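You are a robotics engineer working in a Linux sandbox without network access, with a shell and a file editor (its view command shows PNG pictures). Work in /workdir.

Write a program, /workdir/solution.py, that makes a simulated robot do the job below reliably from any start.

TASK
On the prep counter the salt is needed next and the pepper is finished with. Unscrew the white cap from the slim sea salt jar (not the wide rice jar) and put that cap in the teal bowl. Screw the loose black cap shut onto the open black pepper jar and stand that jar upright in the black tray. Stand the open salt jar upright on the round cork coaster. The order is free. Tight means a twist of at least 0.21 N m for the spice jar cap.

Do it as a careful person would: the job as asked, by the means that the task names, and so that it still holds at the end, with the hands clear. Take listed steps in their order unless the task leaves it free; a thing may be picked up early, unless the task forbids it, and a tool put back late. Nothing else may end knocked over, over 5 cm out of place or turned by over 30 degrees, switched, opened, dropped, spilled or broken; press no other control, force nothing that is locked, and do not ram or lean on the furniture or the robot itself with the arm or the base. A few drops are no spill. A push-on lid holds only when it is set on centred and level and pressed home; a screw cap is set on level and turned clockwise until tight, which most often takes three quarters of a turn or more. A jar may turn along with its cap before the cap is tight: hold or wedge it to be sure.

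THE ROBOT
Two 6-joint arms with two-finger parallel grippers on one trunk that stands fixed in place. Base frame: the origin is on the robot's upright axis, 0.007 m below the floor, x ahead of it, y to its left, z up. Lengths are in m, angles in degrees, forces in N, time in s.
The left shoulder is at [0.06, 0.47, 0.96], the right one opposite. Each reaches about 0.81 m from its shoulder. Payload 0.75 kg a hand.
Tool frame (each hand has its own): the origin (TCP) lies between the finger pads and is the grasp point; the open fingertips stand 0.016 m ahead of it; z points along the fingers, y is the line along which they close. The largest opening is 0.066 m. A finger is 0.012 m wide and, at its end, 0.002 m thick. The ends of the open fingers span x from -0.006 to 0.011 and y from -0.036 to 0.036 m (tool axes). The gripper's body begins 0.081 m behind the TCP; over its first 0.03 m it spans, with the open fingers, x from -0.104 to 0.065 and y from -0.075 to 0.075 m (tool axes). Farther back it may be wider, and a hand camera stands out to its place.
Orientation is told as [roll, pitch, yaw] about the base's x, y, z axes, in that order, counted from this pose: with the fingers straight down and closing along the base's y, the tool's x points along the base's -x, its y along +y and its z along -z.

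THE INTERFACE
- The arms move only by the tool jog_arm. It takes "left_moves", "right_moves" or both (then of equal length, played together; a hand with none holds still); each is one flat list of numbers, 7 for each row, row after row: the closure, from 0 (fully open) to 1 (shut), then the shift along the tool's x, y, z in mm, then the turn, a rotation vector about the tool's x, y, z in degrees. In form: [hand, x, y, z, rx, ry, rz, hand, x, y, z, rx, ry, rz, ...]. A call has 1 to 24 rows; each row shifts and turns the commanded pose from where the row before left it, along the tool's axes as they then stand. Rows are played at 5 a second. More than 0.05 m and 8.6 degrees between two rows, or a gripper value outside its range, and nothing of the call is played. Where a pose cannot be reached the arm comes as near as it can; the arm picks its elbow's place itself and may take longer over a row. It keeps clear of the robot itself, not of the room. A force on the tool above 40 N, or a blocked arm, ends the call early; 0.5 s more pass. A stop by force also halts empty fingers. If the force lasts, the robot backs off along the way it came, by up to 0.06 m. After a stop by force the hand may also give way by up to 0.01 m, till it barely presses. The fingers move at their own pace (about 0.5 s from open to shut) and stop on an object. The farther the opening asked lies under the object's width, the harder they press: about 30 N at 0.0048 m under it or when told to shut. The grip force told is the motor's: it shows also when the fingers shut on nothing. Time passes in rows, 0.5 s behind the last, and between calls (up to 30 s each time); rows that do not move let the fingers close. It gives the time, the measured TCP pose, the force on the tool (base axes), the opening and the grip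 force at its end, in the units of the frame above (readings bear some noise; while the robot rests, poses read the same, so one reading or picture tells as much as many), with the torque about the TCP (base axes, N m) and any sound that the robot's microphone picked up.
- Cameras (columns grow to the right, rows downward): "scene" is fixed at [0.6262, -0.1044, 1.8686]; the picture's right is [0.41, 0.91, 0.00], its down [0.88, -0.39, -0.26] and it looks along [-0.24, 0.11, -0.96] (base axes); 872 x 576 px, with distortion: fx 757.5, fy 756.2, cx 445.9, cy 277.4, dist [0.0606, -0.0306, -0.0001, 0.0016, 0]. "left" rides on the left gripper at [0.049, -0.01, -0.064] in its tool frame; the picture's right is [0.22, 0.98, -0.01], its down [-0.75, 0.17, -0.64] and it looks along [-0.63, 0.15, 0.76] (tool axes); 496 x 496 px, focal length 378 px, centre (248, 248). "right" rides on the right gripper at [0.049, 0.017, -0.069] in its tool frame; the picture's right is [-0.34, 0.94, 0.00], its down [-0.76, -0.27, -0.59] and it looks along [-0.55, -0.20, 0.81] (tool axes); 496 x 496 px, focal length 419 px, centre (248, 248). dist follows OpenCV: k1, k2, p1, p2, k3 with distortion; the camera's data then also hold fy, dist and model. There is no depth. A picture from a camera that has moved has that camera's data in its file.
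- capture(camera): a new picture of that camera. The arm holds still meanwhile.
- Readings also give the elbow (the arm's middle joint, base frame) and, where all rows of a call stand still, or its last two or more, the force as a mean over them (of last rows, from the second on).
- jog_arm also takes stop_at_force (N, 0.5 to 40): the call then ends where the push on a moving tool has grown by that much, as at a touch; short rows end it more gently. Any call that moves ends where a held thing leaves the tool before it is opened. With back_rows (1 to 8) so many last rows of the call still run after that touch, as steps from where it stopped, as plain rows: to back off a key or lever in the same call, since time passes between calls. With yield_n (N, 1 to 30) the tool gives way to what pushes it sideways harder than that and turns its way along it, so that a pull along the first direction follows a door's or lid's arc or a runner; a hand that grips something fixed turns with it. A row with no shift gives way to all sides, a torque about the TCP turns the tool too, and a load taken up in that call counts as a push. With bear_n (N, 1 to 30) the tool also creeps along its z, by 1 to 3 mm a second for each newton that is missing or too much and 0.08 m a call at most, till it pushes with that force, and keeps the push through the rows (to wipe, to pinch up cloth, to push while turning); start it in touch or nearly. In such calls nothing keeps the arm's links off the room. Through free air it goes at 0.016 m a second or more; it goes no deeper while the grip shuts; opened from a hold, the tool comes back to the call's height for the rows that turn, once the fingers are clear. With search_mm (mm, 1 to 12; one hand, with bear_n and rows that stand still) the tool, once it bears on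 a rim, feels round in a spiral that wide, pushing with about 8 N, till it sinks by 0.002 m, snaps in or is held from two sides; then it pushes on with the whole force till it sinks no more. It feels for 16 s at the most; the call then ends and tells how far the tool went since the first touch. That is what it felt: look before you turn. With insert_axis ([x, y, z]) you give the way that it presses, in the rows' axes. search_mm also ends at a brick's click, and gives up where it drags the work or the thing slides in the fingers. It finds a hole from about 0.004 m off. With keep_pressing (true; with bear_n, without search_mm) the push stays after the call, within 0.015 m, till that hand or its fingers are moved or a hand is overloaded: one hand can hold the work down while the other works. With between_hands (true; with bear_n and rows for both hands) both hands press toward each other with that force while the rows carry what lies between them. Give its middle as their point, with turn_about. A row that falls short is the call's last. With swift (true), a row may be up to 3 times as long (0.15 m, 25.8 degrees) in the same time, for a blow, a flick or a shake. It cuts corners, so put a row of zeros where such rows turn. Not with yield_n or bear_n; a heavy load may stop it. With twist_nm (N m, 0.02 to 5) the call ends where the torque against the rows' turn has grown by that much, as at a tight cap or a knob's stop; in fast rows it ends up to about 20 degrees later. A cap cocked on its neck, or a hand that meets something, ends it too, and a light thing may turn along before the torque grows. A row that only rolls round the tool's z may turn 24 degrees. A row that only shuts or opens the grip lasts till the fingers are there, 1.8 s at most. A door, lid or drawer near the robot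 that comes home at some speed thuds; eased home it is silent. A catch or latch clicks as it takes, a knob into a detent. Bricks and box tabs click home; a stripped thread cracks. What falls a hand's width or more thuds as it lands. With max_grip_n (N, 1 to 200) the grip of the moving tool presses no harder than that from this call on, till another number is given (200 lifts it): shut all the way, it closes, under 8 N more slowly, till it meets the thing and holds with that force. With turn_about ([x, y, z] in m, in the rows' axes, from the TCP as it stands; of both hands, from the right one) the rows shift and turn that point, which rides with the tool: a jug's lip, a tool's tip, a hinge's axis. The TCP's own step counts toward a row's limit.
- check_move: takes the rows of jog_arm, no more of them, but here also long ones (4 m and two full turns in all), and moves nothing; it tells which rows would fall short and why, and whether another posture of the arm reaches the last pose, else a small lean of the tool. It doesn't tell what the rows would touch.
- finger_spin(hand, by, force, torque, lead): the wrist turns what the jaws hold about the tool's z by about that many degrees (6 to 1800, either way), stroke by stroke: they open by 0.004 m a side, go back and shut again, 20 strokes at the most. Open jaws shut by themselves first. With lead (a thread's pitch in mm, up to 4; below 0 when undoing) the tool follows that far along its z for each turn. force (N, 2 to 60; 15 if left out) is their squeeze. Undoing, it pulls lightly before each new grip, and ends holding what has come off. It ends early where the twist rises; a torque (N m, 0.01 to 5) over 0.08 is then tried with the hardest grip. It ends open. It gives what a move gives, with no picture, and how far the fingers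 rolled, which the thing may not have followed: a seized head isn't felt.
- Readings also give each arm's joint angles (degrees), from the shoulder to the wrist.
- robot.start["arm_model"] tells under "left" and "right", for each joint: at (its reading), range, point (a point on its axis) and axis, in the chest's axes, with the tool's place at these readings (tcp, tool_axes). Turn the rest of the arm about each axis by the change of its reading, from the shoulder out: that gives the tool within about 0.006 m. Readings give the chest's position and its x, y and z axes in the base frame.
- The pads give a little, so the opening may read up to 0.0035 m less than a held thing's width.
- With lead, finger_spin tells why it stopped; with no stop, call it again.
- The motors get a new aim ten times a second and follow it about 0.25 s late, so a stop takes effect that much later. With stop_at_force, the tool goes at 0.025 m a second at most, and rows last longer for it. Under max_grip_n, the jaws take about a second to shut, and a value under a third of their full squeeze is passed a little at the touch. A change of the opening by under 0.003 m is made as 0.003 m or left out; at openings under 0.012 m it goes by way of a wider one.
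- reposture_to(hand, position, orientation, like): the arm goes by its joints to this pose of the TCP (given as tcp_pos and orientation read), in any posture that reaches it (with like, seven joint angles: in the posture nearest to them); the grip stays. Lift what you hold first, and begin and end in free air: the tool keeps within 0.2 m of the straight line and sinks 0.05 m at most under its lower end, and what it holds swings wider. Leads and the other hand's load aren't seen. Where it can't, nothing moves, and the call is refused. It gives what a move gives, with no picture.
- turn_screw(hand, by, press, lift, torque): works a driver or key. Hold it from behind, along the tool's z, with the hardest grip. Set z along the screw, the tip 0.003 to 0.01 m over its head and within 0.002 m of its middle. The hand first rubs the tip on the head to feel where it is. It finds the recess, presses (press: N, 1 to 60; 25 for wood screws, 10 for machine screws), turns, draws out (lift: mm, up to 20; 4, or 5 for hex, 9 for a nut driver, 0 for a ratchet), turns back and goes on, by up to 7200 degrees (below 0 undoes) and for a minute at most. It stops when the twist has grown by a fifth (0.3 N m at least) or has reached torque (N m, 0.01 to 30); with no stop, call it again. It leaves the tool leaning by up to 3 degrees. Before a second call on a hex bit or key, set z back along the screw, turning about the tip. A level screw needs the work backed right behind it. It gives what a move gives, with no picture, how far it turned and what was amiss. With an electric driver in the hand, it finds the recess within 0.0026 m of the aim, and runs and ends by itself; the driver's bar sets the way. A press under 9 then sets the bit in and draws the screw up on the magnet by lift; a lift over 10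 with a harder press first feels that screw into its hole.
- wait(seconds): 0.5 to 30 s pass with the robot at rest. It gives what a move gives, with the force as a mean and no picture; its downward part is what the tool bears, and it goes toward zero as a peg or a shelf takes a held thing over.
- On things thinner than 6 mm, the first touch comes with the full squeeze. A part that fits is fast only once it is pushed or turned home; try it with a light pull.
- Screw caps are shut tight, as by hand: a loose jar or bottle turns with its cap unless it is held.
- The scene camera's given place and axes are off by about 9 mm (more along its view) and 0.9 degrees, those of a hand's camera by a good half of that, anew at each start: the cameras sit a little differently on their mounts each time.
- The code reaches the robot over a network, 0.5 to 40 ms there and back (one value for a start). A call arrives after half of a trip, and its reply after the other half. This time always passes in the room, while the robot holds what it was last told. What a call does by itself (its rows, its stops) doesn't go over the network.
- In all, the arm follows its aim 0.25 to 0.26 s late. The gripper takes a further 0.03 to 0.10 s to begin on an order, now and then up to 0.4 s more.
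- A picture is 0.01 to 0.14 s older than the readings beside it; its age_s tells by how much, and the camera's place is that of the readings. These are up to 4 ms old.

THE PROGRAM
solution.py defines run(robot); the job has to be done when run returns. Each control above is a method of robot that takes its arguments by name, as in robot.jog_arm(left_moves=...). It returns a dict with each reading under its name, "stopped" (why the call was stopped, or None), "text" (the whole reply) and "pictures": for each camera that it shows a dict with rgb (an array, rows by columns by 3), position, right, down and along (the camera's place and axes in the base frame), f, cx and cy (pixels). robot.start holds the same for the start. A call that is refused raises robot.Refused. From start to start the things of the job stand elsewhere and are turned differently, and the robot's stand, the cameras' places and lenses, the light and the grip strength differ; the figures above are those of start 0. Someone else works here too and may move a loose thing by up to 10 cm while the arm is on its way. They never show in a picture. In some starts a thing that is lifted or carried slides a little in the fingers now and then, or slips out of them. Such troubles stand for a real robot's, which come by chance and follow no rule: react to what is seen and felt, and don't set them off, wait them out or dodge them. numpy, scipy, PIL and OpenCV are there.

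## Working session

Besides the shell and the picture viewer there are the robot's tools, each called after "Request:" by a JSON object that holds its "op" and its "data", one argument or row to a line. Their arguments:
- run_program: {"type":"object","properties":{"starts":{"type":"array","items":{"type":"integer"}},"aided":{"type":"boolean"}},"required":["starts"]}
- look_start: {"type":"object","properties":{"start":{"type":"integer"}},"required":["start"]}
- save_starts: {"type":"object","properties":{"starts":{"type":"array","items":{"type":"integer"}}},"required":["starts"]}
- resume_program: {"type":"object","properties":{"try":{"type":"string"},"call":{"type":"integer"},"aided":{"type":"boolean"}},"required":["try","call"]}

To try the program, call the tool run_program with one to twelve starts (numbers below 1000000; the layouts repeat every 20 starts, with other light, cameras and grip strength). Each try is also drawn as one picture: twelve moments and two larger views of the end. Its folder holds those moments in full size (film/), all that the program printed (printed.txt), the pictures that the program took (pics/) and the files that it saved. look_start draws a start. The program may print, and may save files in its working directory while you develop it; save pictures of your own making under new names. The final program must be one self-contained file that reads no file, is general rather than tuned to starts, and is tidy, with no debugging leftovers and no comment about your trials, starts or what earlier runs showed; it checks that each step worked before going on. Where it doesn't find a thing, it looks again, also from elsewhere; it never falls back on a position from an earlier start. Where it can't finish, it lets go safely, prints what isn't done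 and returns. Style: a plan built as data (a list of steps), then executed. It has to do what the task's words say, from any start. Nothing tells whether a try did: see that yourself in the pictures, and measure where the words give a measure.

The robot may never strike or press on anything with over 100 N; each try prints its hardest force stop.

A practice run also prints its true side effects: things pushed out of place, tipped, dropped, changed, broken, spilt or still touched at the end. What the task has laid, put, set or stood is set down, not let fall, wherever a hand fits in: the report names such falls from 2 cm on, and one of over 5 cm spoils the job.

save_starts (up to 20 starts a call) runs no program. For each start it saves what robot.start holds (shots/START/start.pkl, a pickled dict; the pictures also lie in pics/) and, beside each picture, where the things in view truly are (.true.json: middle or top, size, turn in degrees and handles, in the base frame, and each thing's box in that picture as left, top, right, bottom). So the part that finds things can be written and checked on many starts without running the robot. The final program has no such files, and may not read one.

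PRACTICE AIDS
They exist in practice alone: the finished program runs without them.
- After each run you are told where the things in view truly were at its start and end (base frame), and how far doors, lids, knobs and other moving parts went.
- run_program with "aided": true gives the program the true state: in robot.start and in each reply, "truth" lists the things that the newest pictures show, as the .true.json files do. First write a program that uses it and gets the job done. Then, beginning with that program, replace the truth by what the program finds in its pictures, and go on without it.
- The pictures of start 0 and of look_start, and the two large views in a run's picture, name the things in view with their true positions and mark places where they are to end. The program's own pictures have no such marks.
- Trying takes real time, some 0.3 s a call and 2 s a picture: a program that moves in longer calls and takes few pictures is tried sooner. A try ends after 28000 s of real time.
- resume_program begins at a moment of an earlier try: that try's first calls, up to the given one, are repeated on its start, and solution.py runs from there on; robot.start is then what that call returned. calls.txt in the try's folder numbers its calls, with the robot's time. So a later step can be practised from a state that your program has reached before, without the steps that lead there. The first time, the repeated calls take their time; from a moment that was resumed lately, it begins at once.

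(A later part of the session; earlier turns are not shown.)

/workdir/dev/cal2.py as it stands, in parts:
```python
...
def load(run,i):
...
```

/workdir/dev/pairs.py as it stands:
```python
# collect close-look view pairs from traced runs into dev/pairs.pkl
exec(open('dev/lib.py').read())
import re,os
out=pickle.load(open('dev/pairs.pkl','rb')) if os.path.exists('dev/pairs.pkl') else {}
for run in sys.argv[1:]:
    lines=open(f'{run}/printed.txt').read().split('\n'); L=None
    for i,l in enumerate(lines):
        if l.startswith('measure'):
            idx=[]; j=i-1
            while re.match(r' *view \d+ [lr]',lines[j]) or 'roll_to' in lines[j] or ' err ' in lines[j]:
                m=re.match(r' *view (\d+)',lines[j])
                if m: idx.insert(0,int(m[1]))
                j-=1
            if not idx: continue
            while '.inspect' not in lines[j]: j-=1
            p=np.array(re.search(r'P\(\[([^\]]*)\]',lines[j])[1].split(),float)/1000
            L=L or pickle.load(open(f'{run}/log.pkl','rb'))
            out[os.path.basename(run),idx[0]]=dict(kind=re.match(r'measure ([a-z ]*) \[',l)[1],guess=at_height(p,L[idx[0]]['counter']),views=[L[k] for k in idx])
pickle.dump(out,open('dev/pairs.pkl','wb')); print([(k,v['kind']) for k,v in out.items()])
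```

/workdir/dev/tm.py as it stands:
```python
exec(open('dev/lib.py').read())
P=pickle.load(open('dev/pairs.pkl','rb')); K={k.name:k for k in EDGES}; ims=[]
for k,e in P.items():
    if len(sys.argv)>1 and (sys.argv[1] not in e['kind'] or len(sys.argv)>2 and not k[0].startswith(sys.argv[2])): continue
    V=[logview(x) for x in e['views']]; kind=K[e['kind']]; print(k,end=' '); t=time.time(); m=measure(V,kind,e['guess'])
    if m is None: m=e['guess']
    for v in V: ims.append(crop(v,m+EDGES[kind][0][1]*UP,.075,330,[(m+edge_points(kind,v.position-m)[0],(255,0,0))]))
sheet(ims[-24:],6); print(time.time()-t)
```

View /workdir/view/g.png

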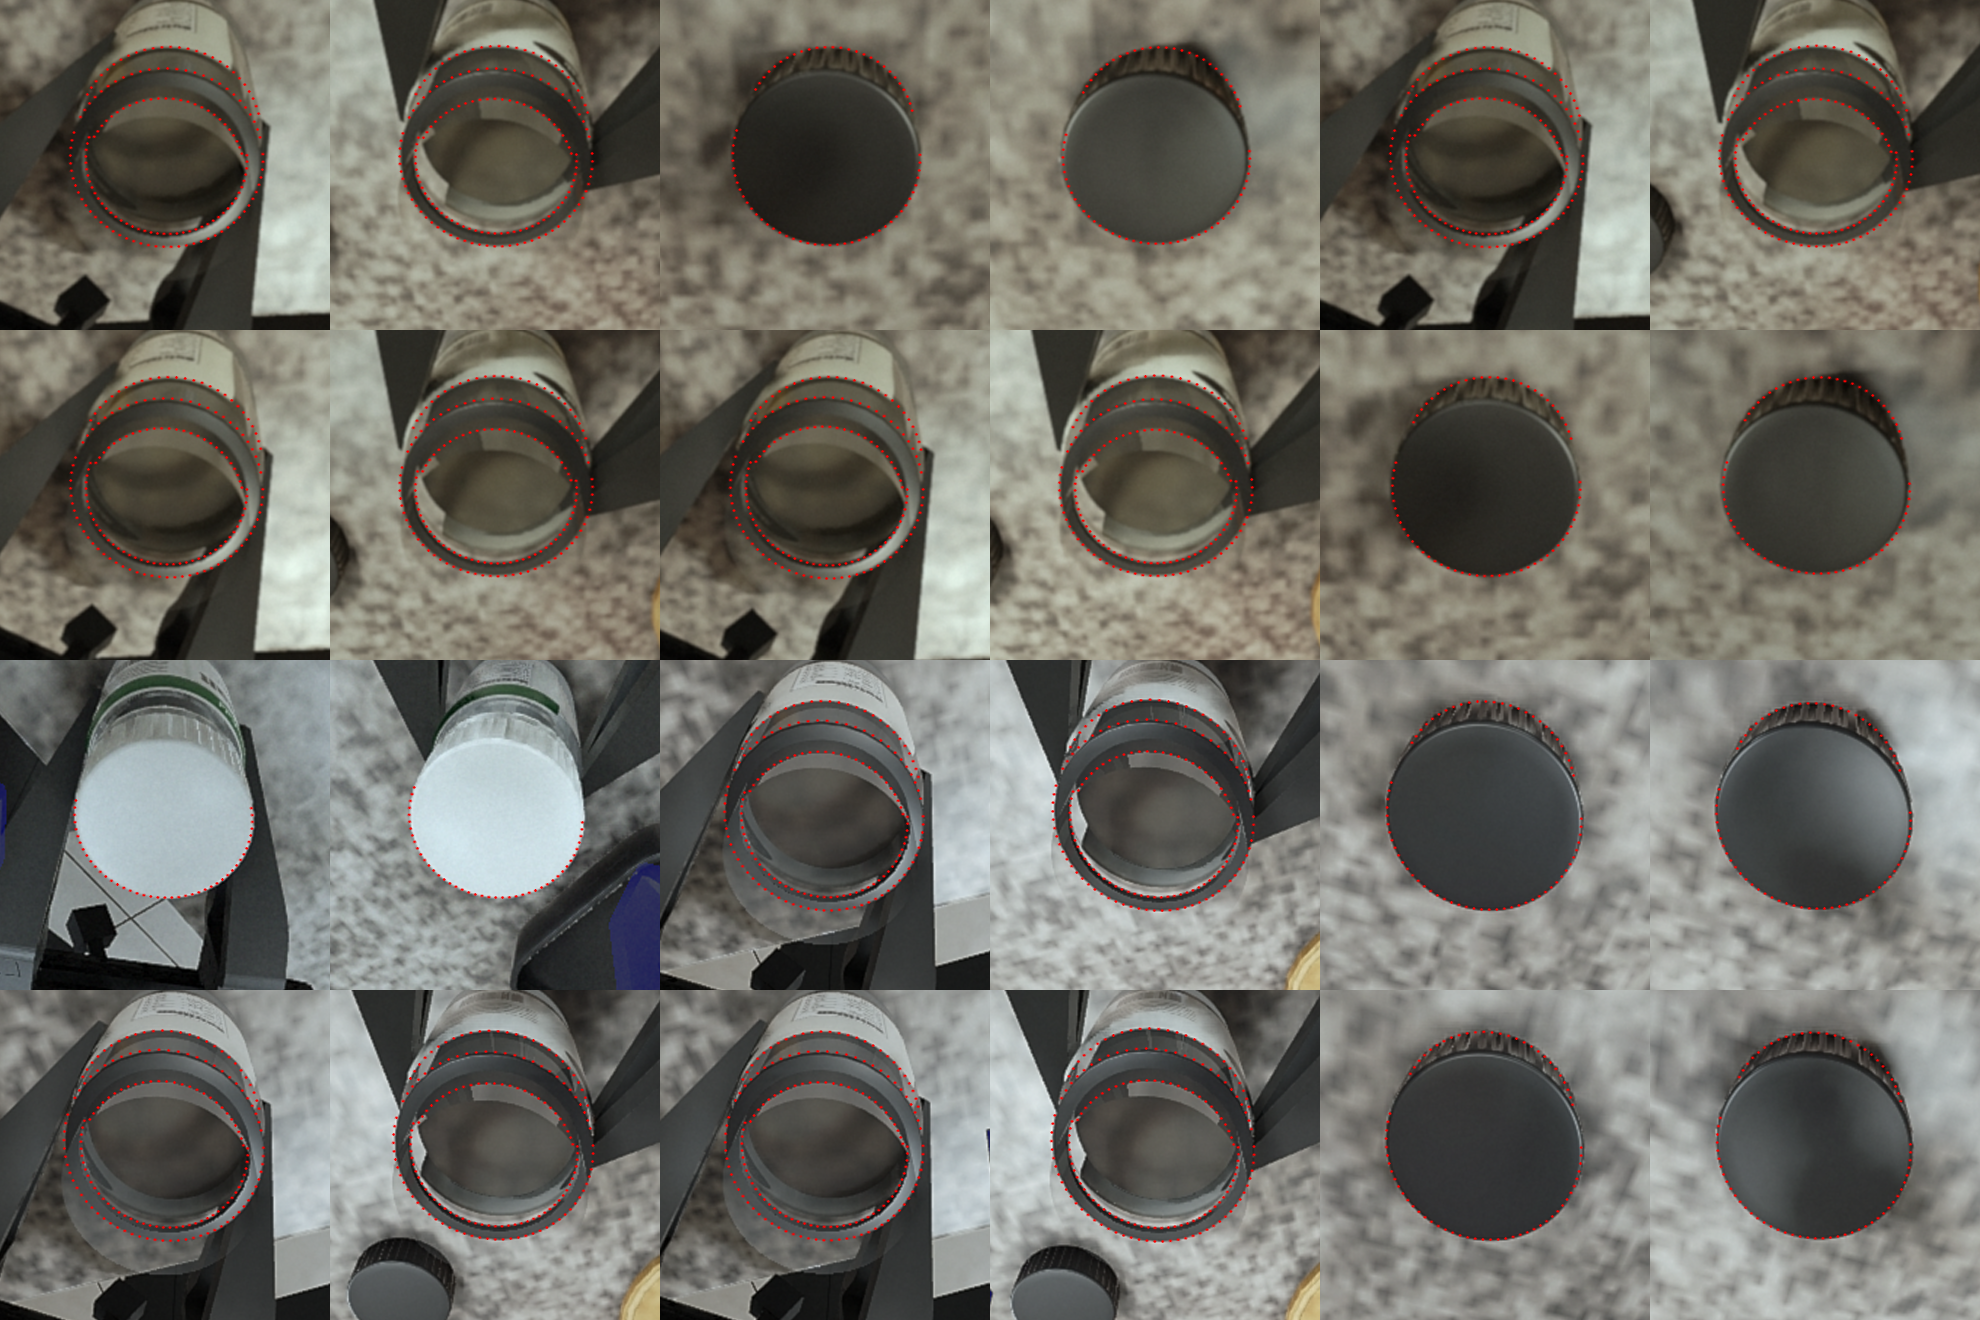

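```bash
cd /workdir; awk '/\.twist left/{p=1} /clear_hands open salt/{p=0} p' runs/025_start11/printed.txt | grep -v -e 'view ' -e '-> roll' -e '-> set_op' | sed 's/  */ /g' | cut -c1-250
```

```text
#158 t177 .twist left -132.9 1.2
 #158 t177 left.press 10
 err [ 0. -0.3 -1.2] [0.9 0.4 0.1] F [ 0.7 -0.5 11.2] T [0.14 0.25 0.13] w 36.7 
 #159 t179 left.roll_to -62.85
 err [-1.2 -1.1 -1.2] [ 0.9 0.5 -2.3] F [ 8.7 -12.6 18.6] T [-0.05 0.24 -0.5 ] w 36.7 
 #160 t180 left.roll_to -66.85
 err [-1.4 -1. -1.1] [ 0.9 0.5 -2.1] F [ 1.8 -2.5 14. ] T [-0.19 0.21 -0.54] w 36.7 
 #161 t181 left.roll_to -70.85
 err [-1.4 -1. -1.1] [ 0.8 0.5 -1.7] F [-1.3 3.5 11.9] T [-0.39 0.12 -0.46] w 36.7 
 #162 t182 left.roll_to -74.85
 err [-1.4 -1. -1. ] [ 0.8 0.5 -1.6] F [ 3.1 -4.7 15. ] T [-0.05 0.3 -0.35] w 36.7 
 #163 t183 left.roll_to -78.85
 err [-1.4 -1. -1. ] [ 0.8 0.5 -1.2] F [-3.1 4.7 9.8] T [-0.12 0.16 -0.28] w 36.7 
 #164 t184 left.roll_to -88.85
 err [-1.3 -1.2 -0.8] [ 0.7 0.5 -0.7] F [ 10.8 -16. 21.2] T [ 0.24 0.37 -0.11] w 36.7 
 #165 t185 left.roll_to -98.85
 err [-1.3 -1.2 -0.8] [ 0.7 0.5 -0.7] F [-3.2 4.2 9.7] T [-0.36 0.17 -0.17] w 36.7 
 #166 t186 left.roll_to -108.9
 err [-1.3 -1.2 -0.7] [ 0.7 0.5 -0.4] F [-6.5 9.1 6.3] T [-0.51 0.09 -0.15] w 36.7 
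 #167 t187 left.roll_to -118.9
 err [-1.2 -1.3 -0.6] [ 0.7 0.5 -0.3] F [-3.9 4.2 9.9] T [-0.32 0.21 -0.15] w 36.7 
 #168 t188 left.roll_to -128.9
 err [-1.2 -1.3 -0.5] [ 0.6 0.5 -0.5] F [-4.7 6.5 7.3] T [-0.42 0.14 -0.1 ] w 36.7 
 #169 t189 left.roll_to -132.9
 err [-1.2 -1.3 -0.5] [ 0.6 0.5 -0.4] F [ 2.5 -3.4 14.2] T [-0.06 0.38 -0.14] w 36.7 
 #170 t190 left.roll_to -132.6
 err [-1.1 -1.3 -0.5] [ 0.7 0.4 -0.2] F [-0.7 2. 11.1] T [-0.31 0.21 -0.01] w 36.7 
 #171 t191 left.press -10
 err [-1.2 -1.3 -0.3] [ 0.8 0.5 -0.3] F [-13.3 19.6 -2.6] T [-0.4 -0.35 -0.03] w 36.7 
 -> twist [0 0.42 0.46 0.38 0.27 0.2 0.03 0.09 0.07 0.07 0.02 0.06]
#172 t193 left.roll_to -132.9
 err [-1.1 -1.5 -0.3] [ 0.8 0.4 -0.5] F [ 2.6 -3.7 4.1] T [ 0.09 0.38 -0.1 ] w 36.7 
#173 t194 left.set_opening 0.054
 err [-1.1 -1.1 0.1] [ 1. 0.4 -0.3] F [-11.4 17.4 -6.1] T [-0.33 -0.21 -0.03] w 53.699999999999996 
#174 t195 left.roll_to -52.85
 err [-1.2 -0.8 -4.8] [ 1.2 0.6 -0.1] F [-7.3 10.7 -4.6] T [-0.28 -0.18 0. ] w 53.699999999999996 
#175 t196 left.set_opening 0
 err [-1.1 -0.8 -4.8] [ 1.2 0.6 -0.1] F [-7.5 10.2 -0.5] T [-0.31 -0.2 -0.03] w 36.7 
#176 t198 left.roll_to -132.9
 err [-1. -1.3 -3.9] [ 1.1 0.5 -0.7] F [ 2.5 -3.1 4.3] T [ 0.24 0.31 -0.05] w 36.7 
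#177 t200 left.set_opening 0.054
 err [-1. -1.3 -3.9] [ 1.1 0.5 -0.5] F [-3.3 5.3 -1.7] T [-0.07 0. -0.05] w 53.699999999999996 
#178 t201 left.roll_to -52.85
 err [-1. -1.3 -3.9] [ 1.1 0.5 -0.3] F [-4.8 6.5 -2.6] T [-0.15 -0.06 -0.01] w 53.699999999999996 
#179 t203 left.set_opening 0
 err [-1. -1.2 -3.9] [ 1.1 0.5 -0.3] F [-1.6 2. 1. ] T [0.04 0.07 0.03] w 36.900000000000006 
#180 t204 left.roll_to -132.9
 err [-0.8 -1.4 -3. ] [ 1. 0.4 -0.4] F [ 3.3 -5.3 5.8] T [-0.11 0.28 -0.09] w 36.900000000000006 
#181 t207 left.set_opening 0.054
 err [-0.9 -1.1 -4.3] [ 1.1 0.5 -0. ] F [-2.9 3.3 -1.6] T [-0.02 0.02 -0.01] w 53.8 
#182 t208 left.roll_to -52.85
 err [-1.2 -0.9 -4. ] [ 1.2 0.6 -0.1] F [ 1. -3.1 2.7] T [0.15 0.04 0.09] w 53.8 
#183 t210 left.set_opening 0
 err [-1.3 -1.1 -3.9] [ 1.1 0.5 -0.1] F [-1.6 2.9 -0.3] T [0.08 0. 0.01] w 37.0 
#184 t211 left.roll_to -132.9
 err [-1.2 -1.2 -3.5] [ 1.1 0.5 -0.4] F [-3.9 4.9 0.1] T [ 0.14 0.22 -0.03] w 36.900000000000006 
#185 t213 left.set_opening 0.054
 err [-1.2 -1.2 -3.5] [ 1.1 0.5 -0.1] F [-4. 4. -2.1] T [-0.07 -0.05 -0.04] w 53.900000000000006 
#186 t214 left.roll_to -52.85
 err [-1.1 -1.2 -3.5] [ 1.1 0.5 -0.3] F [ 1.2 -2. 2.1] T [0.14 0.1 0.01] w 53.900000000000006 
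#187 t216 left.set_opening 0
 err [-1.1 -1.2 -3.5] [ 1.1 0.5 -0.3] F [ 4.3 -7.4 4.5] T [0.33 0.22 0. ] w 37.199999999999996 
#188 t217 left.roll_to -132.9
 err [-0.8 -1.2 -3.2] [ 1. 0.4 -0.5] F [ 12.8 -18.1 13.6] T [ 0.43 0.34 -0.06] w 37.199999999999996 
#189 t220 left.set_opening 0.054
 err [-0.9 -1. -4.5] [ 1.1 0.5 -0. ] F [ 6.5 -10.4 6. ] T [ 0.33 0.24 -0.03] w 54.199999999999996 
#190 t221 left.roll_to -52.85
 err [-0.8 -0.9 -3.4] [ 1.1 0.5 -0. ] F [-1.3 1.6 0.3] T [0.03 0.07 0.02] w 54.199999999999996 
#191 t223 left.set_opening 0
 err [-0.8 -1. -3.3] [ 1.1 0.4 -0. ] F [ 4.3 -6.2 4.5] T [0.32 0.22 0.07] w 37.400000000000006 
#192 t224 left.roll_to -132.9
 err [-0.7 -1.2 -3.1] [ 1. 0.5 -0.2] F [ 4.4 -8.2 6.3] T [ 0.24 0.2 -0.04] w 37.400000000000006 
#193 t226 .lifts_off left
 #193 t226 left.glide P([373.4 42.4 994.8] 91/-133/0)
 err [ 0.1 -0.8 -0.1] [ 0. -0.1 0.1] F [ 8.4 -12.3 5.6] T [0.29 0.26 0.02] w 37.400000000000006 
 #194 t227 left.glide P([373.4 42.4 997.8] 90/-133/0)
 err [ 0.8 -0.5 4.1] [-0.4 -0.5 0.1] F [ 8.2 -15. 0.2] T [0.26 0.06 0.08] w 37.400000000000006 
 #195 t228 left.glide P([ 373.4 42.4 1000.8] 90/-133/0)
 err [ 0.7 -0.4 4.3] [-0.3 -0.4 0.1] F [ 8.5 -13.8 0.9] T [ 0.03 -0.06 0.01] w 37.400000000000006 
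 #196 t229 left.glide P([ 373.4 42.4 1003.8] 90/-133/0)
 err [-0.2 0.3 5.3] [-0.3 0.4 -0.2] F [ 1.4 -2.1 -5.6] T [-0.38 -0.17 -0.05] w 37.400000000000006 
 #197 t230 left.glide P([ 373.4 42.4 1006.8] 89/-133/0)
 err [0.5 0.6 4.8] [0.1 0.2 0.1] F [ 7.6 -11.9 0.1] T [ 0.06 0.15 -0.04] w 37.400000000000006 
 #198 t231 left.glide P([ 373.4 42.4 1009.8] 89/-133/0)
 err [0. 0.6 4.4] [0.3 0.2 0. ] F [ 9.6 -12.8 1.2] T [ 0.25 0.14 -0.05] w 37.400000000000006 
 #199 t232 left.glide P([ 373.4 42.4 1012.8] 88/-133/0)
 err [-0.5 -0.4 2.7] [0.5 0. 0. ] F [ 2.7 -1.8 -5.9] T [ 0.16 0.23 -0.07] w 37.400000000000006 
 -> lifts_off True
#200 t233 .carry left P([692.9 130.1 952.5] 45/0/0) bowl
 #200 t233 left.glide P([ 373.4 42.4 1043.4] 84/-133/0)
 err [-1.2 -0.7 6.3] [-0.7 -0.4 0. ] F [ 5.4 -7.1 -1.5] T [-0.02 0.13 0.01] w 37.400000000000006 
 #201 t235 left.glide P([ 442. 105.2 1043.4] 71/-100/0)
 err [0.5 0.3 6.4] [0.1 0.1 0.2] F [ 14.3 -15.4 6.5] T [0.23 0.37 0.03] w 37.400000000000006 
 survey black cap [418. -77.] s0.98 e[0.1 1.8]; pepper jar [ 444. -221.] s0.93 e[0.6 2.3]; coaster [ 536. -109.] s1.00 e[0.2 1.9]; bowl [702. 125.] s1.00 e[-0.3 1.4]; tray [383. 189.] s0.90 e[1.3 2.3]; open salt jar [374. 44.] s0.44 e[0.1 2.6]; white
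 #203 t238 left.glide P([442. 105.2 967.7] 78/-100/0)
 err [2.1 0.4 7.9] [-0.2 -0.1 -0.3] F [ 1.7 -1.7 5.2] T [ 0.23 0.32 -0.01] w 37.400000000000006 
 #204 t240 left.glide P([517.2 144.1 967.7] 67/-66/0)
 err [-1. -1.6 5.8] [0. 0.2 0.4] F [ 1.7 -2.5 5.5] T [0.24 0.35 0.06] w 37.400000000000006 
 survey black cap [418. -77.] s0.98 e[0. 1.7]; pepper jar [ 444. -221.] s0.94 e[0.6 2.3]; coaster [ 536. -109.] s1.00 e[0.2 2. ]; bowl [702. 125.] s1.00 e[-0.2 1.4]; tray [383. 189.] s1.00 e[1.3 2.3]; open salt jar [374. 44.] s0.41 e[0.1 2.6]; white 
 #206 t243 left.glide P([517.2 144.1 927.9] 67/-66/0)
 err [0.9 0.7 7.8] [-0. 0.2 -0.3] F [ 0.7 -2.1 5.8] T [ 0.34 0.29 -0.01] w 37.400000000000006 
 #207 t245 left.glide P([601.8 149.1 927.9] 56/-33/0)
 err [-0.4 -0. 5.6] [ 0.2 -0.1 0.1] F [-15.3 8.7 0.6] T [0.27 0.3 0.02] w 37.400000000000006 
 survey black cap [418. -77.] s0.97 e[-0. 1.8]; pepper jar [ 444. -221.] s0.94 e[0.6 2.3]; coaster [ 536. -109.] s1.00 e[0.2 2. ]; bowl [702. 125.] s1.00 e[-0.2 1.4]; tray [383. 189.] s0.96 e[1.3 2.3]; open salt jar [374. 44.] s0.42 e[0.1 2.6]; white
 #209 t247 left.glide P([601.8 149.1 992.9] 53/-33/0)
 err [-0.5 0.9 1.5] [ 0.1 0.4 -0.2] F [ 1.7 -2.1 -6.9] T [-0.14 -0.36 0.03] w 37.400000000000006 
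 #210 t250 left.glide P([692.9 130.1 992.9] 42/0/0)
 err [ 0.3 -1.5 5.3] [-0.2 -0.3 0.3] F [-23.9 13.4 -3.4] T [-0.12 0.02 0.05] w 37.400000000000006 
 survey black cap [418. -77.] s0.97 e[-0. 1.7]; pepper jar [ 444. -221.] s0.94 e[0.6 2.3]; coaster [ 536. -109.] s1.00 e[0.1 2. ]; bowl [702. 125.] s1.00 e[-0.2 1.4]; tray [383. 189.] s0.92 e[1.3 2.3]; open salt jar [374. 44.] s0.40 e[0.1 2.6]; white
#212 t252 left.descend P([692.9 130.1 952.5] 45/0/0) 0.01
 descend left 14.3 5.3 [ 1.5 -0.6 36.7] -0.7 [-7.7 2.8 2.2]
 descend left 10.7 -2.2 [-0.3 0.4 23.8] 0.2 [ 6.1 -4. 5.4]
 descend left 5.5 -2.6 [ 0.2 0.5 15.7] 0.3 [-25.1 14.4 -4.6]
 descend left 2.3 0.2 [ 0.2 0.6 13.6] -0.1 [ 7.7 -5. 5.7]
 descend left 1.6 1.6 [ 0.1 0.5 13.6] -0.2 [-14.9 8.5 -0.5]
 descend left 1.6 1.6 [ 0.2 0.6 13.6] -0.2 [-2.5 1.3 4.2]
 descend left 1.6 0.6 [ 0.6 0.6 12.6] -0.2 [ 3.7 -3.2 6.5]
 descend left 1.6 -2.1 [0.2 0.6 8.9] -0.2 [ 5.6 -3. 5.2]
 descend left 1.6 -1.7 [-1.2 0.9 5.6] 0.3 [-23.6 14.5 -3.2]
 descend left 1.6 0.7 [-0.8 0.2 4.7] 0.1 [-24.6 14.5 -4.4]
 descend left 1.6 0.1 [-0.3 -0. 3.2] 0.1 [-19.9 12.8 -1.4]
 descend left 1.6 -0.2 [-0.3 -0.2 1.5] 0.1 [-17.6 11.1 0.1]
 descend left 1.6 1.8 [-0.2 -0.2 1.7] -0.1 [-10.6 7. 2.1]
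 descend left 1.6 1.6 [ 0.5 -0.5 1.6] -0.3 [-2.7 2.1 4.1]
 descend left 1.6 -0.8 [ 0.7 -0.6 -0.8] -0.4 [ 4.7 -3. 5.3]
 -> descend False
 err [ 0.7 -0.6 0. ] [ 0. -0.5 -0.1] F [ 4.7 -3. 5.3] T [0.23 0.35 0.03] w 37.400000000000006 
#227 t266 left.set_opening 0.046
 err [-0.2 0.1 -3.5] [ 0.1 -0.1 -0. ] F [-23.6 13.5 -3.6] T [-0.13 -0.39 -0.06] w 46.4 
#228 t268 .clear_hands 
 #228 t268 left.glide P([ 692.9 130.1 1082.5] 31/0/0)
 err [ 0.2 -2. -1.4] [-0. 0.2 -0. ] F [11. -6.7 -1. ] T [0.2 0.41 0.07] w 46.4 
 #229 t272 left.swing P([ 300. 469.9 1150. ] 90/0/0)
 err [ 4.7 -0.3 -4.8] [ 0. 0.9 -0.1] F [10.5 -1.5 5.7] T [ 0.11 -0.44 -0.02] w 46.4 
 #231 t275 right.set_opening 0.066
 err [-0.3 -1.2 -0.2] [-0.2 -0.2 -0. ] F [ 0.3 -1.1 0.8] T [-0.14 0.23 0.17] w 65.9 
 #232 t277 right.glide P([ 373.2 38.9 1082.5] 12/0/-20)
 err [-0.5 0.2 -6.1] [-0.3 0.6 0.2] F [-0.9 0.7 -8.6] T [-0.01 -0.22 -0.32] w 65.9 
 #233 t281 right.glide P([ 373.2 38.9 1082.5] 12/0/-20)
 err [ 0.2 0.8 -0.1] [-0.1 0.4 0.2] F [-0.2 0.8 -7. ] T [ 0.02 0.06 -0.08] w 65.9 
 #234 t282 right.swing P([ 300. -470.1 1150. ] 90/0/0)
 err [ 4. 0.6 -9.9] [0. 2.2 0.3] F [ 2.5 1.4 -8. ] T [ 0.03 -0.41 -0.01] w 65.9 
 survey black cap [418. -78.] s0.99; pepper jar [ 444. -221.] s0.93 e[0.6 2.3]; coaster [ 536. -109.] s1.00 e[0.2 2. ]; bowl [702. 126.] s1.00 e[-0.3 1.8]; tray [383. 190.] s0.90 e[1.4 2.6]; open salt jar [373. 42.] s0.92 e[-0.9 0.8]; white cap [703.
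```

```bash
cd /workdir && for s in 11 2; do awk '/\.twist right/{p=1} /clear_hands shut/{p=0} p' runs/025_start$s/printed.txt | grep -v -e 'view ' -e '-> roll' -e '-> set_op' | sed 's/  */ /g' | cut -c1-250 | awk '/^ err/{print prev, $0; next} {prev=$0}' | awk '/press|set_op/ || NR>44'; done; python - <<'EOF'
import pickle
s=pickle.load(open('/workdir/shots/0/start.pkl','rb')); print(s['arm_model']['left']['range'])
EOF
```

```text
 #779 t896 right.press 10  err [-0.2 0.1 -3.6] [-0.2 0.4 -0.1] F [ 9.7 10.7 20.5] T [-0.32 0.34 -0.01] w 40.300000000000004 
 #789 t908 right.press -10  err [-0.5 0.2 -4.7] [-0.3 0.5 -0.1] F [-0.3 -0.9 6.1] T [0.29 0. 0.06] w 40.300000000000004 
#790 t909 right.set_opening 0.054  err [-0.4 -0. -4.7] [-0.4 0.5 -0.1] F [4.8 3.4 3. ] T [-0.22 0.33 0.02] w 54.300000000000004 
#792 t912 right.set_opening 0  err [-0.4 0.3 -4.5] [-0.3 0.4 -0. ] F [-3.7 -4.6 0.3] T [ 0.42 -0.18 -0.01] w 40.4 
 #793 t914 right.press 10  err [-0.3 0.3 -4.5] [-0.3 0.4 -0. ] F [ 8.7 10.3 20.1] T [-0.32 0.24 -0.01] w 40.4 
 #803 t926 right.press -10  err [-0.6 0.2 -5.6] [-0.5 0.6 0.3] F [ 0. -0.1 4.9] T [ 0.08 -0.09 -0.03] w 40.4 
#804 t927 right.set_opening 0.054  err [-0.8 0.4 -5.7] [-0.4 0.7 0.2] F [-4.5 -3.7 -2.9] T [ 0.14 -0.33 0. ] w 54.5 
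#806 t930 right.set_opening 0  err [-0.4 0.1 -5.6] [-0.4 0.6 0. ] F [4.1 4.3 3.9] T [-0.07 0.18 -0.05] w 40.5 
 #807 t932 right.press 10  err [-0.4 -0. -5.5] [-0.5 0.6 0.1] F [ 6.7 8.2 16.6] T [-0.24 0.19 -0.02] w 40.5 
 #817 t944 right.press -10  err [-0.7 -0.2 -6.6] [-0.6 0.7 0.2] F [-10.1 -6.9 0.9] T [ 0.46 -0.45 0.03] w 40.5 
#818 t945 right.set_opening 0.054  err [-0.9 0. -6.7] [-0.5 0.8 0.2] F [-4.5 -4.5 -3.7] T [ 0.15 -0.3 0.03] w 53.5 
#820 t949 right.set_opening 0  err [-1. 0.1 -6.4] [-0.5 0.8 -0. ] F [-4.8 -3.9 -0.5] T [ 0.01 0. -0.04] w 40.5 
 #821 t950 right.press 10  err [-1. 0. -6.3] [-0.5 0.8 -0. ] F [-2.3 -0.6 9.7] T [ 0.11 -0.14 0.02] w 40.5 
 #823 t953 right.roll_to 65.75  err [-1. 0.1 -6.6] [-0.4 0.8 1.1] F [ 6.5 7.5 15.5] T [-0.08 0.22 0.33] w 40.5 
 #824 t954 right.roll_to 69.75  err [-1. 0.2 -6.8] [-0.4 0.8 1.3] F [10.7 9.8 21.5] T [-0.09 0.33 0.32] w 40.5 
 #825 t955 right.roll_to 73.75  err [-1. 0.2 -6.8] [-0.4 0.8 1.5] F [11.6 9.9 20.4] T [-0.09 0.36 0.38] w 40.5 
 #826 t956 right.roll_to 77.75  err [-1. 0.3 -6.8] [-0.4 0.8 1.8] F [ 7.1 7.5 17.3] T [-0.17 0.21 0.48] w 40.5 
 #827 t957 right.roll_to 81.75  err [-1. 0.3 -6.8] [-0.4 0.8 1.6] F [ 5. 5.2 13.1] T [0.02 0.27 0.44] w 40.5 
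 #828 t958 right.roll_to 85.75  err [-1. 0.3 -6.9] [-0.4 0.8 2.2] F [ 3.8 5.4 13.1] T [0.17 0.05 0.61] w 40.5 
 #829 t959 right.roll_to 83.63  err [-1.1 0.2 -6.9] [-0.5 0.8 0.4] F [-4.2 -2.4 7.4] T [ 0.43 -0.26 0.02] w 40.5 
 #830 t960 right.press -10  err [-1. 0.4 -7.1] [-0.4 0.8 0.2] F [-3.7 -1.6 1.5] T [ 0.13 -0.01 0.07] w 40.5 
 #768 t906 right.press 10  err [ 1.9 -0.1 -1.2] [ 0.3 0. -0.5] F [10.2 14.5 24.6] T [-0.44 0.46 -0.16] w 40.2 
 #778 t918 right.press -10  err [-0.2 -1.8 -2.2] [ 0. 0.5 -0.2] F [-4.4 -1.5 5.9] T [-0.2 0.57 0.07] w 40.2 
#779 t919 right.set_opening 0.054  err [ 1. -2.7 -2.3] [-0.2 0.2 -0.4] F [-4.2 -3.2 2.2] T [-0.24 0.37 -0.01] w 54.199999999999996 
#781 t922 right.set_opening 0  err [ 0.8 -1.2 -3.1] [ 0. 0.3 -0.3] F [-3. -1.4 2. ] T [ 0.14 0.03 -0.06] w 40.599999999999994 
 #782 t924 right.press 10  err [ 0.9 -1.2 -3.1] [ 0.1 0.3 -0.4] F [ 1.1 2.9 14.2] T [-0.22 0.27 -0.11] w 40.599999999999994 
 #792 t935 right.press -10  err [-1. -1.6 -4.5] [-0.3 0.8 -0.4] F [-14.7 -15.7 0.1] T [ 0.37 -0.02 0.1 ] w 40.599999999999994 
#793 t937 right.set_opening 0.054  err [ 1.5 -3.2 -4.1] [-0.4 0.2 -0.6] F [-6.4 -5.9 -0.8] T [-0.27 0.09 -0.05] w 53.400000000000006 
#795 t940 right.set_opening 0  err [ 0.9 -0.6 -4.2] [-0.1 0.3 -0.4] F [-14.5 -12.6 -1.5] T [ 0.43 -0.37 -0.01] w 40.599999999999994 
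 #796 t941 right.press 10  err [ 1. -0.5 -4.4] [ 0.1 0.1 -0.3] F [11.2 15.5 22.7] T [-0.49 0.49 -0.13] w 40.599999999999994 
 #806 t953 right.press -10  err [-0.5 -2.5 -5.3] [-0.5 0.6 -0.3] F [-2.4 1.2 5.7] T [-0.36 0.36 -0.13] w 40.599999999999994 
#807 t954 right.set_opening 0.054  err [ 2. -2.7 -5.2] [-0.1 0.3 -0.4] F [-0.8 0.6 1.3] T [-0.21 0.37 -0.03] w 53.8 
#809 t957 right.set_opening 0  err [ 1.1 -0.6 -5. ] [ 0.1 0.3 -0.2] F [-12.6 -10.8 -2.3] T [ 0.35 -0.37 -0.02] w 41.0 
 #810 t958 right.press 10  err [ 1.2 -0.6 -5.1] [ 0.3 0.2 -0.3] F [-2.1 -2.3 11.1] T [ 0.53 0.02 -0.04] w 41.0 
 #812 t961 right.roll_to 68.54  err [ 1. -1.7 -5.5] [-0. 0.3 0.4] F [ 6.4 8.4 16.4] T [0.21 0.32 0.3 ] w 41.0 
 #813 t962 right.roll_to 72.54  err [ 0.9 -1.8 -5.6] [-0.1 0.3 0.9] F [-0.8 0.5 9.6] T [ 0.46 -0.18 0.41] w 41.0 
 #814 t963 right.roll_to 76.54  err [ 0.8 -2. -5.6] [-0.2 0.4 1.1] F [-7.1 -7.7 5.9] T [ 0.53 -0.18 0.46] w 41.0 
 #815 t964 right.roll_to 80.54  err [ 0.7 -2. -5.7] [-0.2 0.4 1.1] F [-0.3 -0.8 10.6] T [0.34 0.11 0.47] w 41.0 
 #816 t965 right.roll_to 84.54  err [ 0.5 -2.2 -5.7] [-0.3 0.4 1.2] F [-8.7 -9.5 2. ] T [ 0.56 -0.25 0.54] w 41.0 
 #817 t966 right.roll_to 82.7  err [ 0.5 -2.2 -5.8] [-0.3 0.4 -0.4] F [-7.2 -5.9 5.9] T [0.19 0.2 0. ] w 41.0 
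 #818 t967 right.press -10  err [ 0.6 -2.1 -5.8] [-0.3 0.5 -0.3] F [-3.8 -2.1 -0.4] T [-0.19 0.09 -0.09] w 41.0 
[[-175.0, 175.0], [-104.0, 70.0], [0.0, 0.0], [2.0, 178.0], [-175.0, 175.0], [-105.0, 126.0], [-175.0, 175.0]]
```

```bash
cd /workdir && for s in 11 2; do awk '/\.set_down/{print; p=1} /\.clear_hands/{p=0} p' runs/025_start$s/printed.txt | grep -v -e 'view ' -e '-> roll' -e '-> set_op' -e survey | sed 's/  */ /g' | cut -c1-250 | grep -B5 -A2 -e '-> descend' | grep -v set_opening; done
```

```text
 descend left 1.6 1.7 [ 0.3 -0.5 -0.4] -2.6 [ 2. -0.1 7.3]
 descend left 1.6 1.6 [ 0.3 -0.5 -0.4] -2.8 [ 2.5 -1.7 8.8]
 descend left 1.6 1.4 [ 0.4 -0.8 -0.6] -3.0 [1.7 0.5 8. ]
 descend left 1.6 1.6 [ 0.6 -0.9 -0.7] -3.1 [ 3. -1.5 10.4]
 descend left 1.6 1.2 [ 0.9 -1.9 -1. ] -3.5 [ 4.5 -3. 11.8]
 -> descend True
 err [ 0.9 -1.9 0. ] [-3.1 -1.9 1. ] F [ 4.5 -3. 11.8] T [ 0.38 0.51 -0.17] w 41.0 
--
 descend right 1.6 1.6 [-0.1 0. 1.7] -0.3 [-0.1 -2.2 5.7]
 descend right 1.6 1.5 [0.7 0.6 1.7] -0.6 [4.5 2.5 8.8]
 descend right 1.6 1.6 [1.1 0.9 1.7] -0.8 [ 3.8 3.1 10. ]
 descend right 1.6 1.6 [1.7 1.3 1.7] -1.2 [ 1.3 -0.7 7.5]
 descend right 1.6 1.6 [1.8 1.3 1.7] -1.3 [13.6 9.7 14.4]
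 -> descend True
 err [1.8 1.3 0. ] [ 0.7 -1. 0.1] F [13.6 9.7 14.4] T [-0.14 0.29 0.02] w 40.099999999999994 
--
 descend right 1.6 -0.2 [0.3 0.6 4.6] -1.2 [1.3 1.5 7. ]
 descend right 1.6 -0.1 [0. 0.1 2.9] -1.2 [1. 1.7 8.3]
 descend right 1.6 0.3 [ 0. -0.3 1.6] -1.2 [-0.1 1.3 7.8]
 descend right 1.6 0.6 [ 0.3 -0. 0.6] -1.2 [0.5 1.6 8.2]
 descend right 1.6 1.5 [ 0.5 -0.1 0.5] -1.3 [ 1.2 2.4 12.6]
 -> descend True
 err [ 0.5 -0.1 0. ] [ 1.2 -1.3 -0.1] F [ 1.2 2.4 12.6] T [-0.35 0.54 -0.17] w 41.099999999999994 
--
 descend right 1.6 1.6 [ 0. 0.5 -0.2] -2.0 [1.5 3.4 8.7]
 descend right 1.6 1.6 [ 0.1 0.5 -0.2] -2.1 [-1.2 3.7 10.2]
 descend right 1.6 1.4 [ 0.3 0.5 -0.4] -2.3 [-1.3 2.5 10.6]
 descend right 1.6 1.6 [ 0.7 0.4 -0.4] -2.5 [ 0.8 -1.5 10.6]
 descend right 1.6 1.7 [ 1.2 0.4 -0.3] -2.6 [ 0.3 -0.1 11.8]
 -> descend True
 err [1.2 0.4 0. ] [ 2.2 -1.9 0.2] F [ 0.3 -0.1 11.8] T [-0.02 0.22 0.08] w 43.8 
--
 descend right 1.6 0.0 [ 0.3 -0.4 5.4] 0.4 [2.1 0.6 5. ]
 descend right 1.6 0.1 [0.7 0.1 3.9] 0.3 [2.3 0.5 6.2]
 descend right 1.6 -0.2 [-0.1 0. 2.1] 0.4 [4.4 1.2 5.7]
 descend right 1.6 0.2 [-0.4 1. 0.7] 0.3 [1.9 0.8 6.9]
 descend right 1.6 1.5 [-0.3 1. 0.6] 0.3 [ 8.4 4. 11.6]
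 -> descend True
 err [-0.3 1. 0. ] [-0.2 0.2 -0.1] F [ 8.4 4. 11.6] T [-0.11 0.24 -0.04] w 40.300000000000004 
--
 descend left 6.2 -1.9 [-0.3 0.2 7.4] 0.2 [-1.2 0.4 3.5]
 descend left 3.0 -0.1 [-0.4 0. 4.3] 0.2 [0.5 1.3 4.6]
 descend left 1.7 -0.2 [-0.3 0.1 2.4] 0.2 [-1.1 1.2 4.9]
 descend left 1.6 0.5 [-0.2 -0.2 1.3] 0.3 [0. 2.3 4. ]
 descend left 1.6 0.1 [-0. 0.5 -0.2] 0.2 [-1.3 3. 5. ]
 -> descend False
 err [-0. 0.5 0. ] [ 0.1 0.2 -0. ] F [-1.3 3. 5. ] T [ 0.09 0.23 -0.32] w 66.0 
--
 descend right 4.2 -0.1 [ 0.6 0.8 33.2] -0.0 [-8.3 -7.9 -3.4]
 descend right 2.5 1.1 [-0.1 -0. 31.8] 0.1 [-7.8 -7.7 -2.1]
 descend right 1.9 -1.1 [-0.5 -0.2 28.8] 0.6 [-9. -8. -4.4]
 descend right 1.6 1.6 [-0.5 -0.2 28.8] 0.1 [-2.5 -2.5 2.1]
 descend right 1.6 -3.4 [-0.1 0.3 23.8] 0.9 [-14.9 -13.6 -8.8]
 -> descend False
 err [-0.1 0.3 0. ] [-0.2 0.2 0.3] F [-14.9 -13.6 -8.8] T [ 0.28 -0.24 0. ] w 66.0 
 #627 t727 right.roll_to 46.21
--
 descend left 1.6 1.6 [ 0.2 -1.1 0. ] -0.1 [-0.1 -0.4 7.5]
 descend left 1.6 1.4 [ 0.5 -1.4 -0.1] -0.5 [ 0. -1.2 8.5]
 descend left 1.6 1.4 [ 1.3 -2. -0.3] -0.8 [-1.5 0.4 9.2]
 descend left 1.6 1.6 [ 1.3 -2. -0.4] -1.1 [-1.1 -0.5 10.6]
 descend left 1.6 1.5 [ 1.6 -2.1 -0.5] -1.2 [-1. -0.2 11.3]
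 -> descend True
 err [ 1.6 -2.1 0. ] [-0.7 -1.1 -0.6] F [-1. -0.2 11.3] T [ 0.13 0.36 -0.14] w 43.7 
 descend right 1.6 1.0 [-0.1 0.8 1. ] -2.1 [1.5 4.2 7.5]
 descend right 1.6 1.5 [0.3 0.9 0.9] -2.3 [5.2 9.3 8.4]
 descend right 1.6 1.5 [0.6 0.9 0.8] -2.4 [0.2 0.7 5.1]
 descend right 1.6 1.5 [0.9 0.6 0.7] -2.7 [5.3 8.7 9.7]
 descend right 1.6 1.4 [1.2 0.8 0.5] -3.0 [ 7.6 11.4 11.8]
 -> descend True
 err [1.2 0.8 0. ] [ 2.3 -2.2 0.2] F [ 7.6 11.4 11.8] T [-0.25 0.22 -0.25] w 40.2 
--
 descend right 1.6 0.4 [ 0.6 -0.1 4.4] -1.8 [1.9 1.5 7.1]
 descend right 1.6 -0.4 [-0.3 -0.6 2.4] -1.6 [1.9 1.2 7.3]
 descend right 1.6 1.1 [-0. -0.4 1.9] -1.7 [2.3 1.9 8.9]
 descend right 1.6 1.5 [0.6 0.1 1.8] -1.8 [ 0.7 0.8 10.6]
 descend right 1.6 1.1 [1. 0.1 1.3] -2.1 [ 3.1 2.1 15.2]
 -> descend True
 err [1. 0.1 0. ] [ 1.2 -1.7 0.1] F [ 3.1 2.1 15.2] T [-0.48 0.53 -0.15] w 41.0 
--
 descend right 1.6 1.4 [ 0.3 0.6 -0.6] -2.0 [-0.6 0.4 8.9]
 descend right 1.6 1.5 [ 0.3 0.6 -0.7] -2.2 [0.1 2.1 9.4]
 descend right 1.6 1.5 [ 0.2 1. -0.8] -2.4 [3.5 3.5 9.6]
 descend right 1.6 1.6 [ 0.1 1. -0.8] -2.3 [ 2.8 6. 10.2]
 descend right 1.6 1.6 [ 0.2 0.9 -0.8] -2.5 [ 2.8 6.2 12.7]
 -> descend True
 err [0.2 0.9 0. ] [ 2.4 -1.6 1.1] F [ 2.8 6.2 12.7] T [-0.27 0.04 -0.32] w 43.7 
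--
 descend right 3.1 1.0 [-0.3 0.4 9.5] -0.9 [2.9 0.7 6.2]
 descend right 2.2 -0.7 [-0.7 0. 6.7] -0.9 [3.7 0.8 6.9]
 descend right 1.6 -0.5 [-0.7 -0.1 4.5] -1.1 [3.4 2.8 7.6]
 descend right 1.6 1.6 [-0.7 -0. 4.5] -1.1 [0.6 0. 7.7]
 descend right 1.6 1.5 [-0.2 -0.1 4.5] -1.2 [ 0.6 1.5 12.7]
 -> descend True
 err [-0.2 -0.1 0. ] [ 0.9 -0.9 -0.3] F [ 0.6 1.5 12.7] T [-0.56 0.52 -0.09] w 40.2 
--
 descend left 9.6 0.9 [ 0.1 -0.7 15.2] -0.1 [ 1.1 -3.9 5.4]
 descend left 6.1 0.6 [0.2 0.1 9.7] -0.2 [ 0.9 -3.5 5.6]
 descend left 3.9 -1.2 [ 0.7 -0. 4.7] -0.2 [ 1.1 -2.1 5.3]
 descend left 1.9 -0.1 [ 0.7 -0.3 2.7] -0.2 [ 2. -2.9 6. ]
 descend left 1.6 -0.7 [0.6 0.2 0.4] -0.1 [-0.1 -0.6 5.8]
 -> descend False
 err [0.6 0.2 0. ] [-0.1 -0.1 0.1] F [-0.1 -0.6 5.8] T [ 0.05 0.31 -0.24] w 65.9 
--
 descend right 7.3 -1.2 [ 0.1 0.1 36.7] 0.1 [ -9.3 -11.3 -6.5]
 descend right 3.9 -0.1 [ 0.2 0.2 32.7] -0.1 [-10.2 -12.4 -6.7]
 descend right 2.3 -0.9 [ 0. 0.2 29.5] 0.1 [-6.2 -8.1 -4. ]
 descend right 1.6 1.6 [ 0. 0.2 29.5] -0.4 [-6.4 -7.6 -2. ]
 descend right 1.6 -1.9 [-0.1 -0.1 26.1] 0.3 [-12.9 -13.6 -7.5]
 -> descend False
 err [-0.1 -0.1 0. ] [-0.1 -0.1 0.1] F [-12.9 -13.6 -7.5] T [ 0.36 -0.26 0.03] w 65.9 
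 #580 t682 right.roll_to 49.11
--
 descend left 1.6 1.1 [ 0.6 0.2 -1.7] -0.0 [ 0. -0.2 6.7]
 descend left 1.6 1.4 [ 1.4 0. -1.9] -0.6 [1.9 0.7 8.5]
 descend left 1.6 1.6 [ 1.7 -0.3 -1.9] -0.7 [-0.9 0.4 9.7]
 descend left 1.6 1.5 [ 2.1 -1.1 -2. ] -1.0 [ 0.6 0. 10.2]
 descend left 1.6 1.6 [ 2.2 -1.3 -2. ] -1.3 [ 0.2 0.3 12.3]
 -> descend True
 err [ 2.2 -1.3 0. ] [-0.8 -1. 0.4] F [ 0.2 0.3 12.3] T [0.32 0.08 0.15] w 44.1 
```

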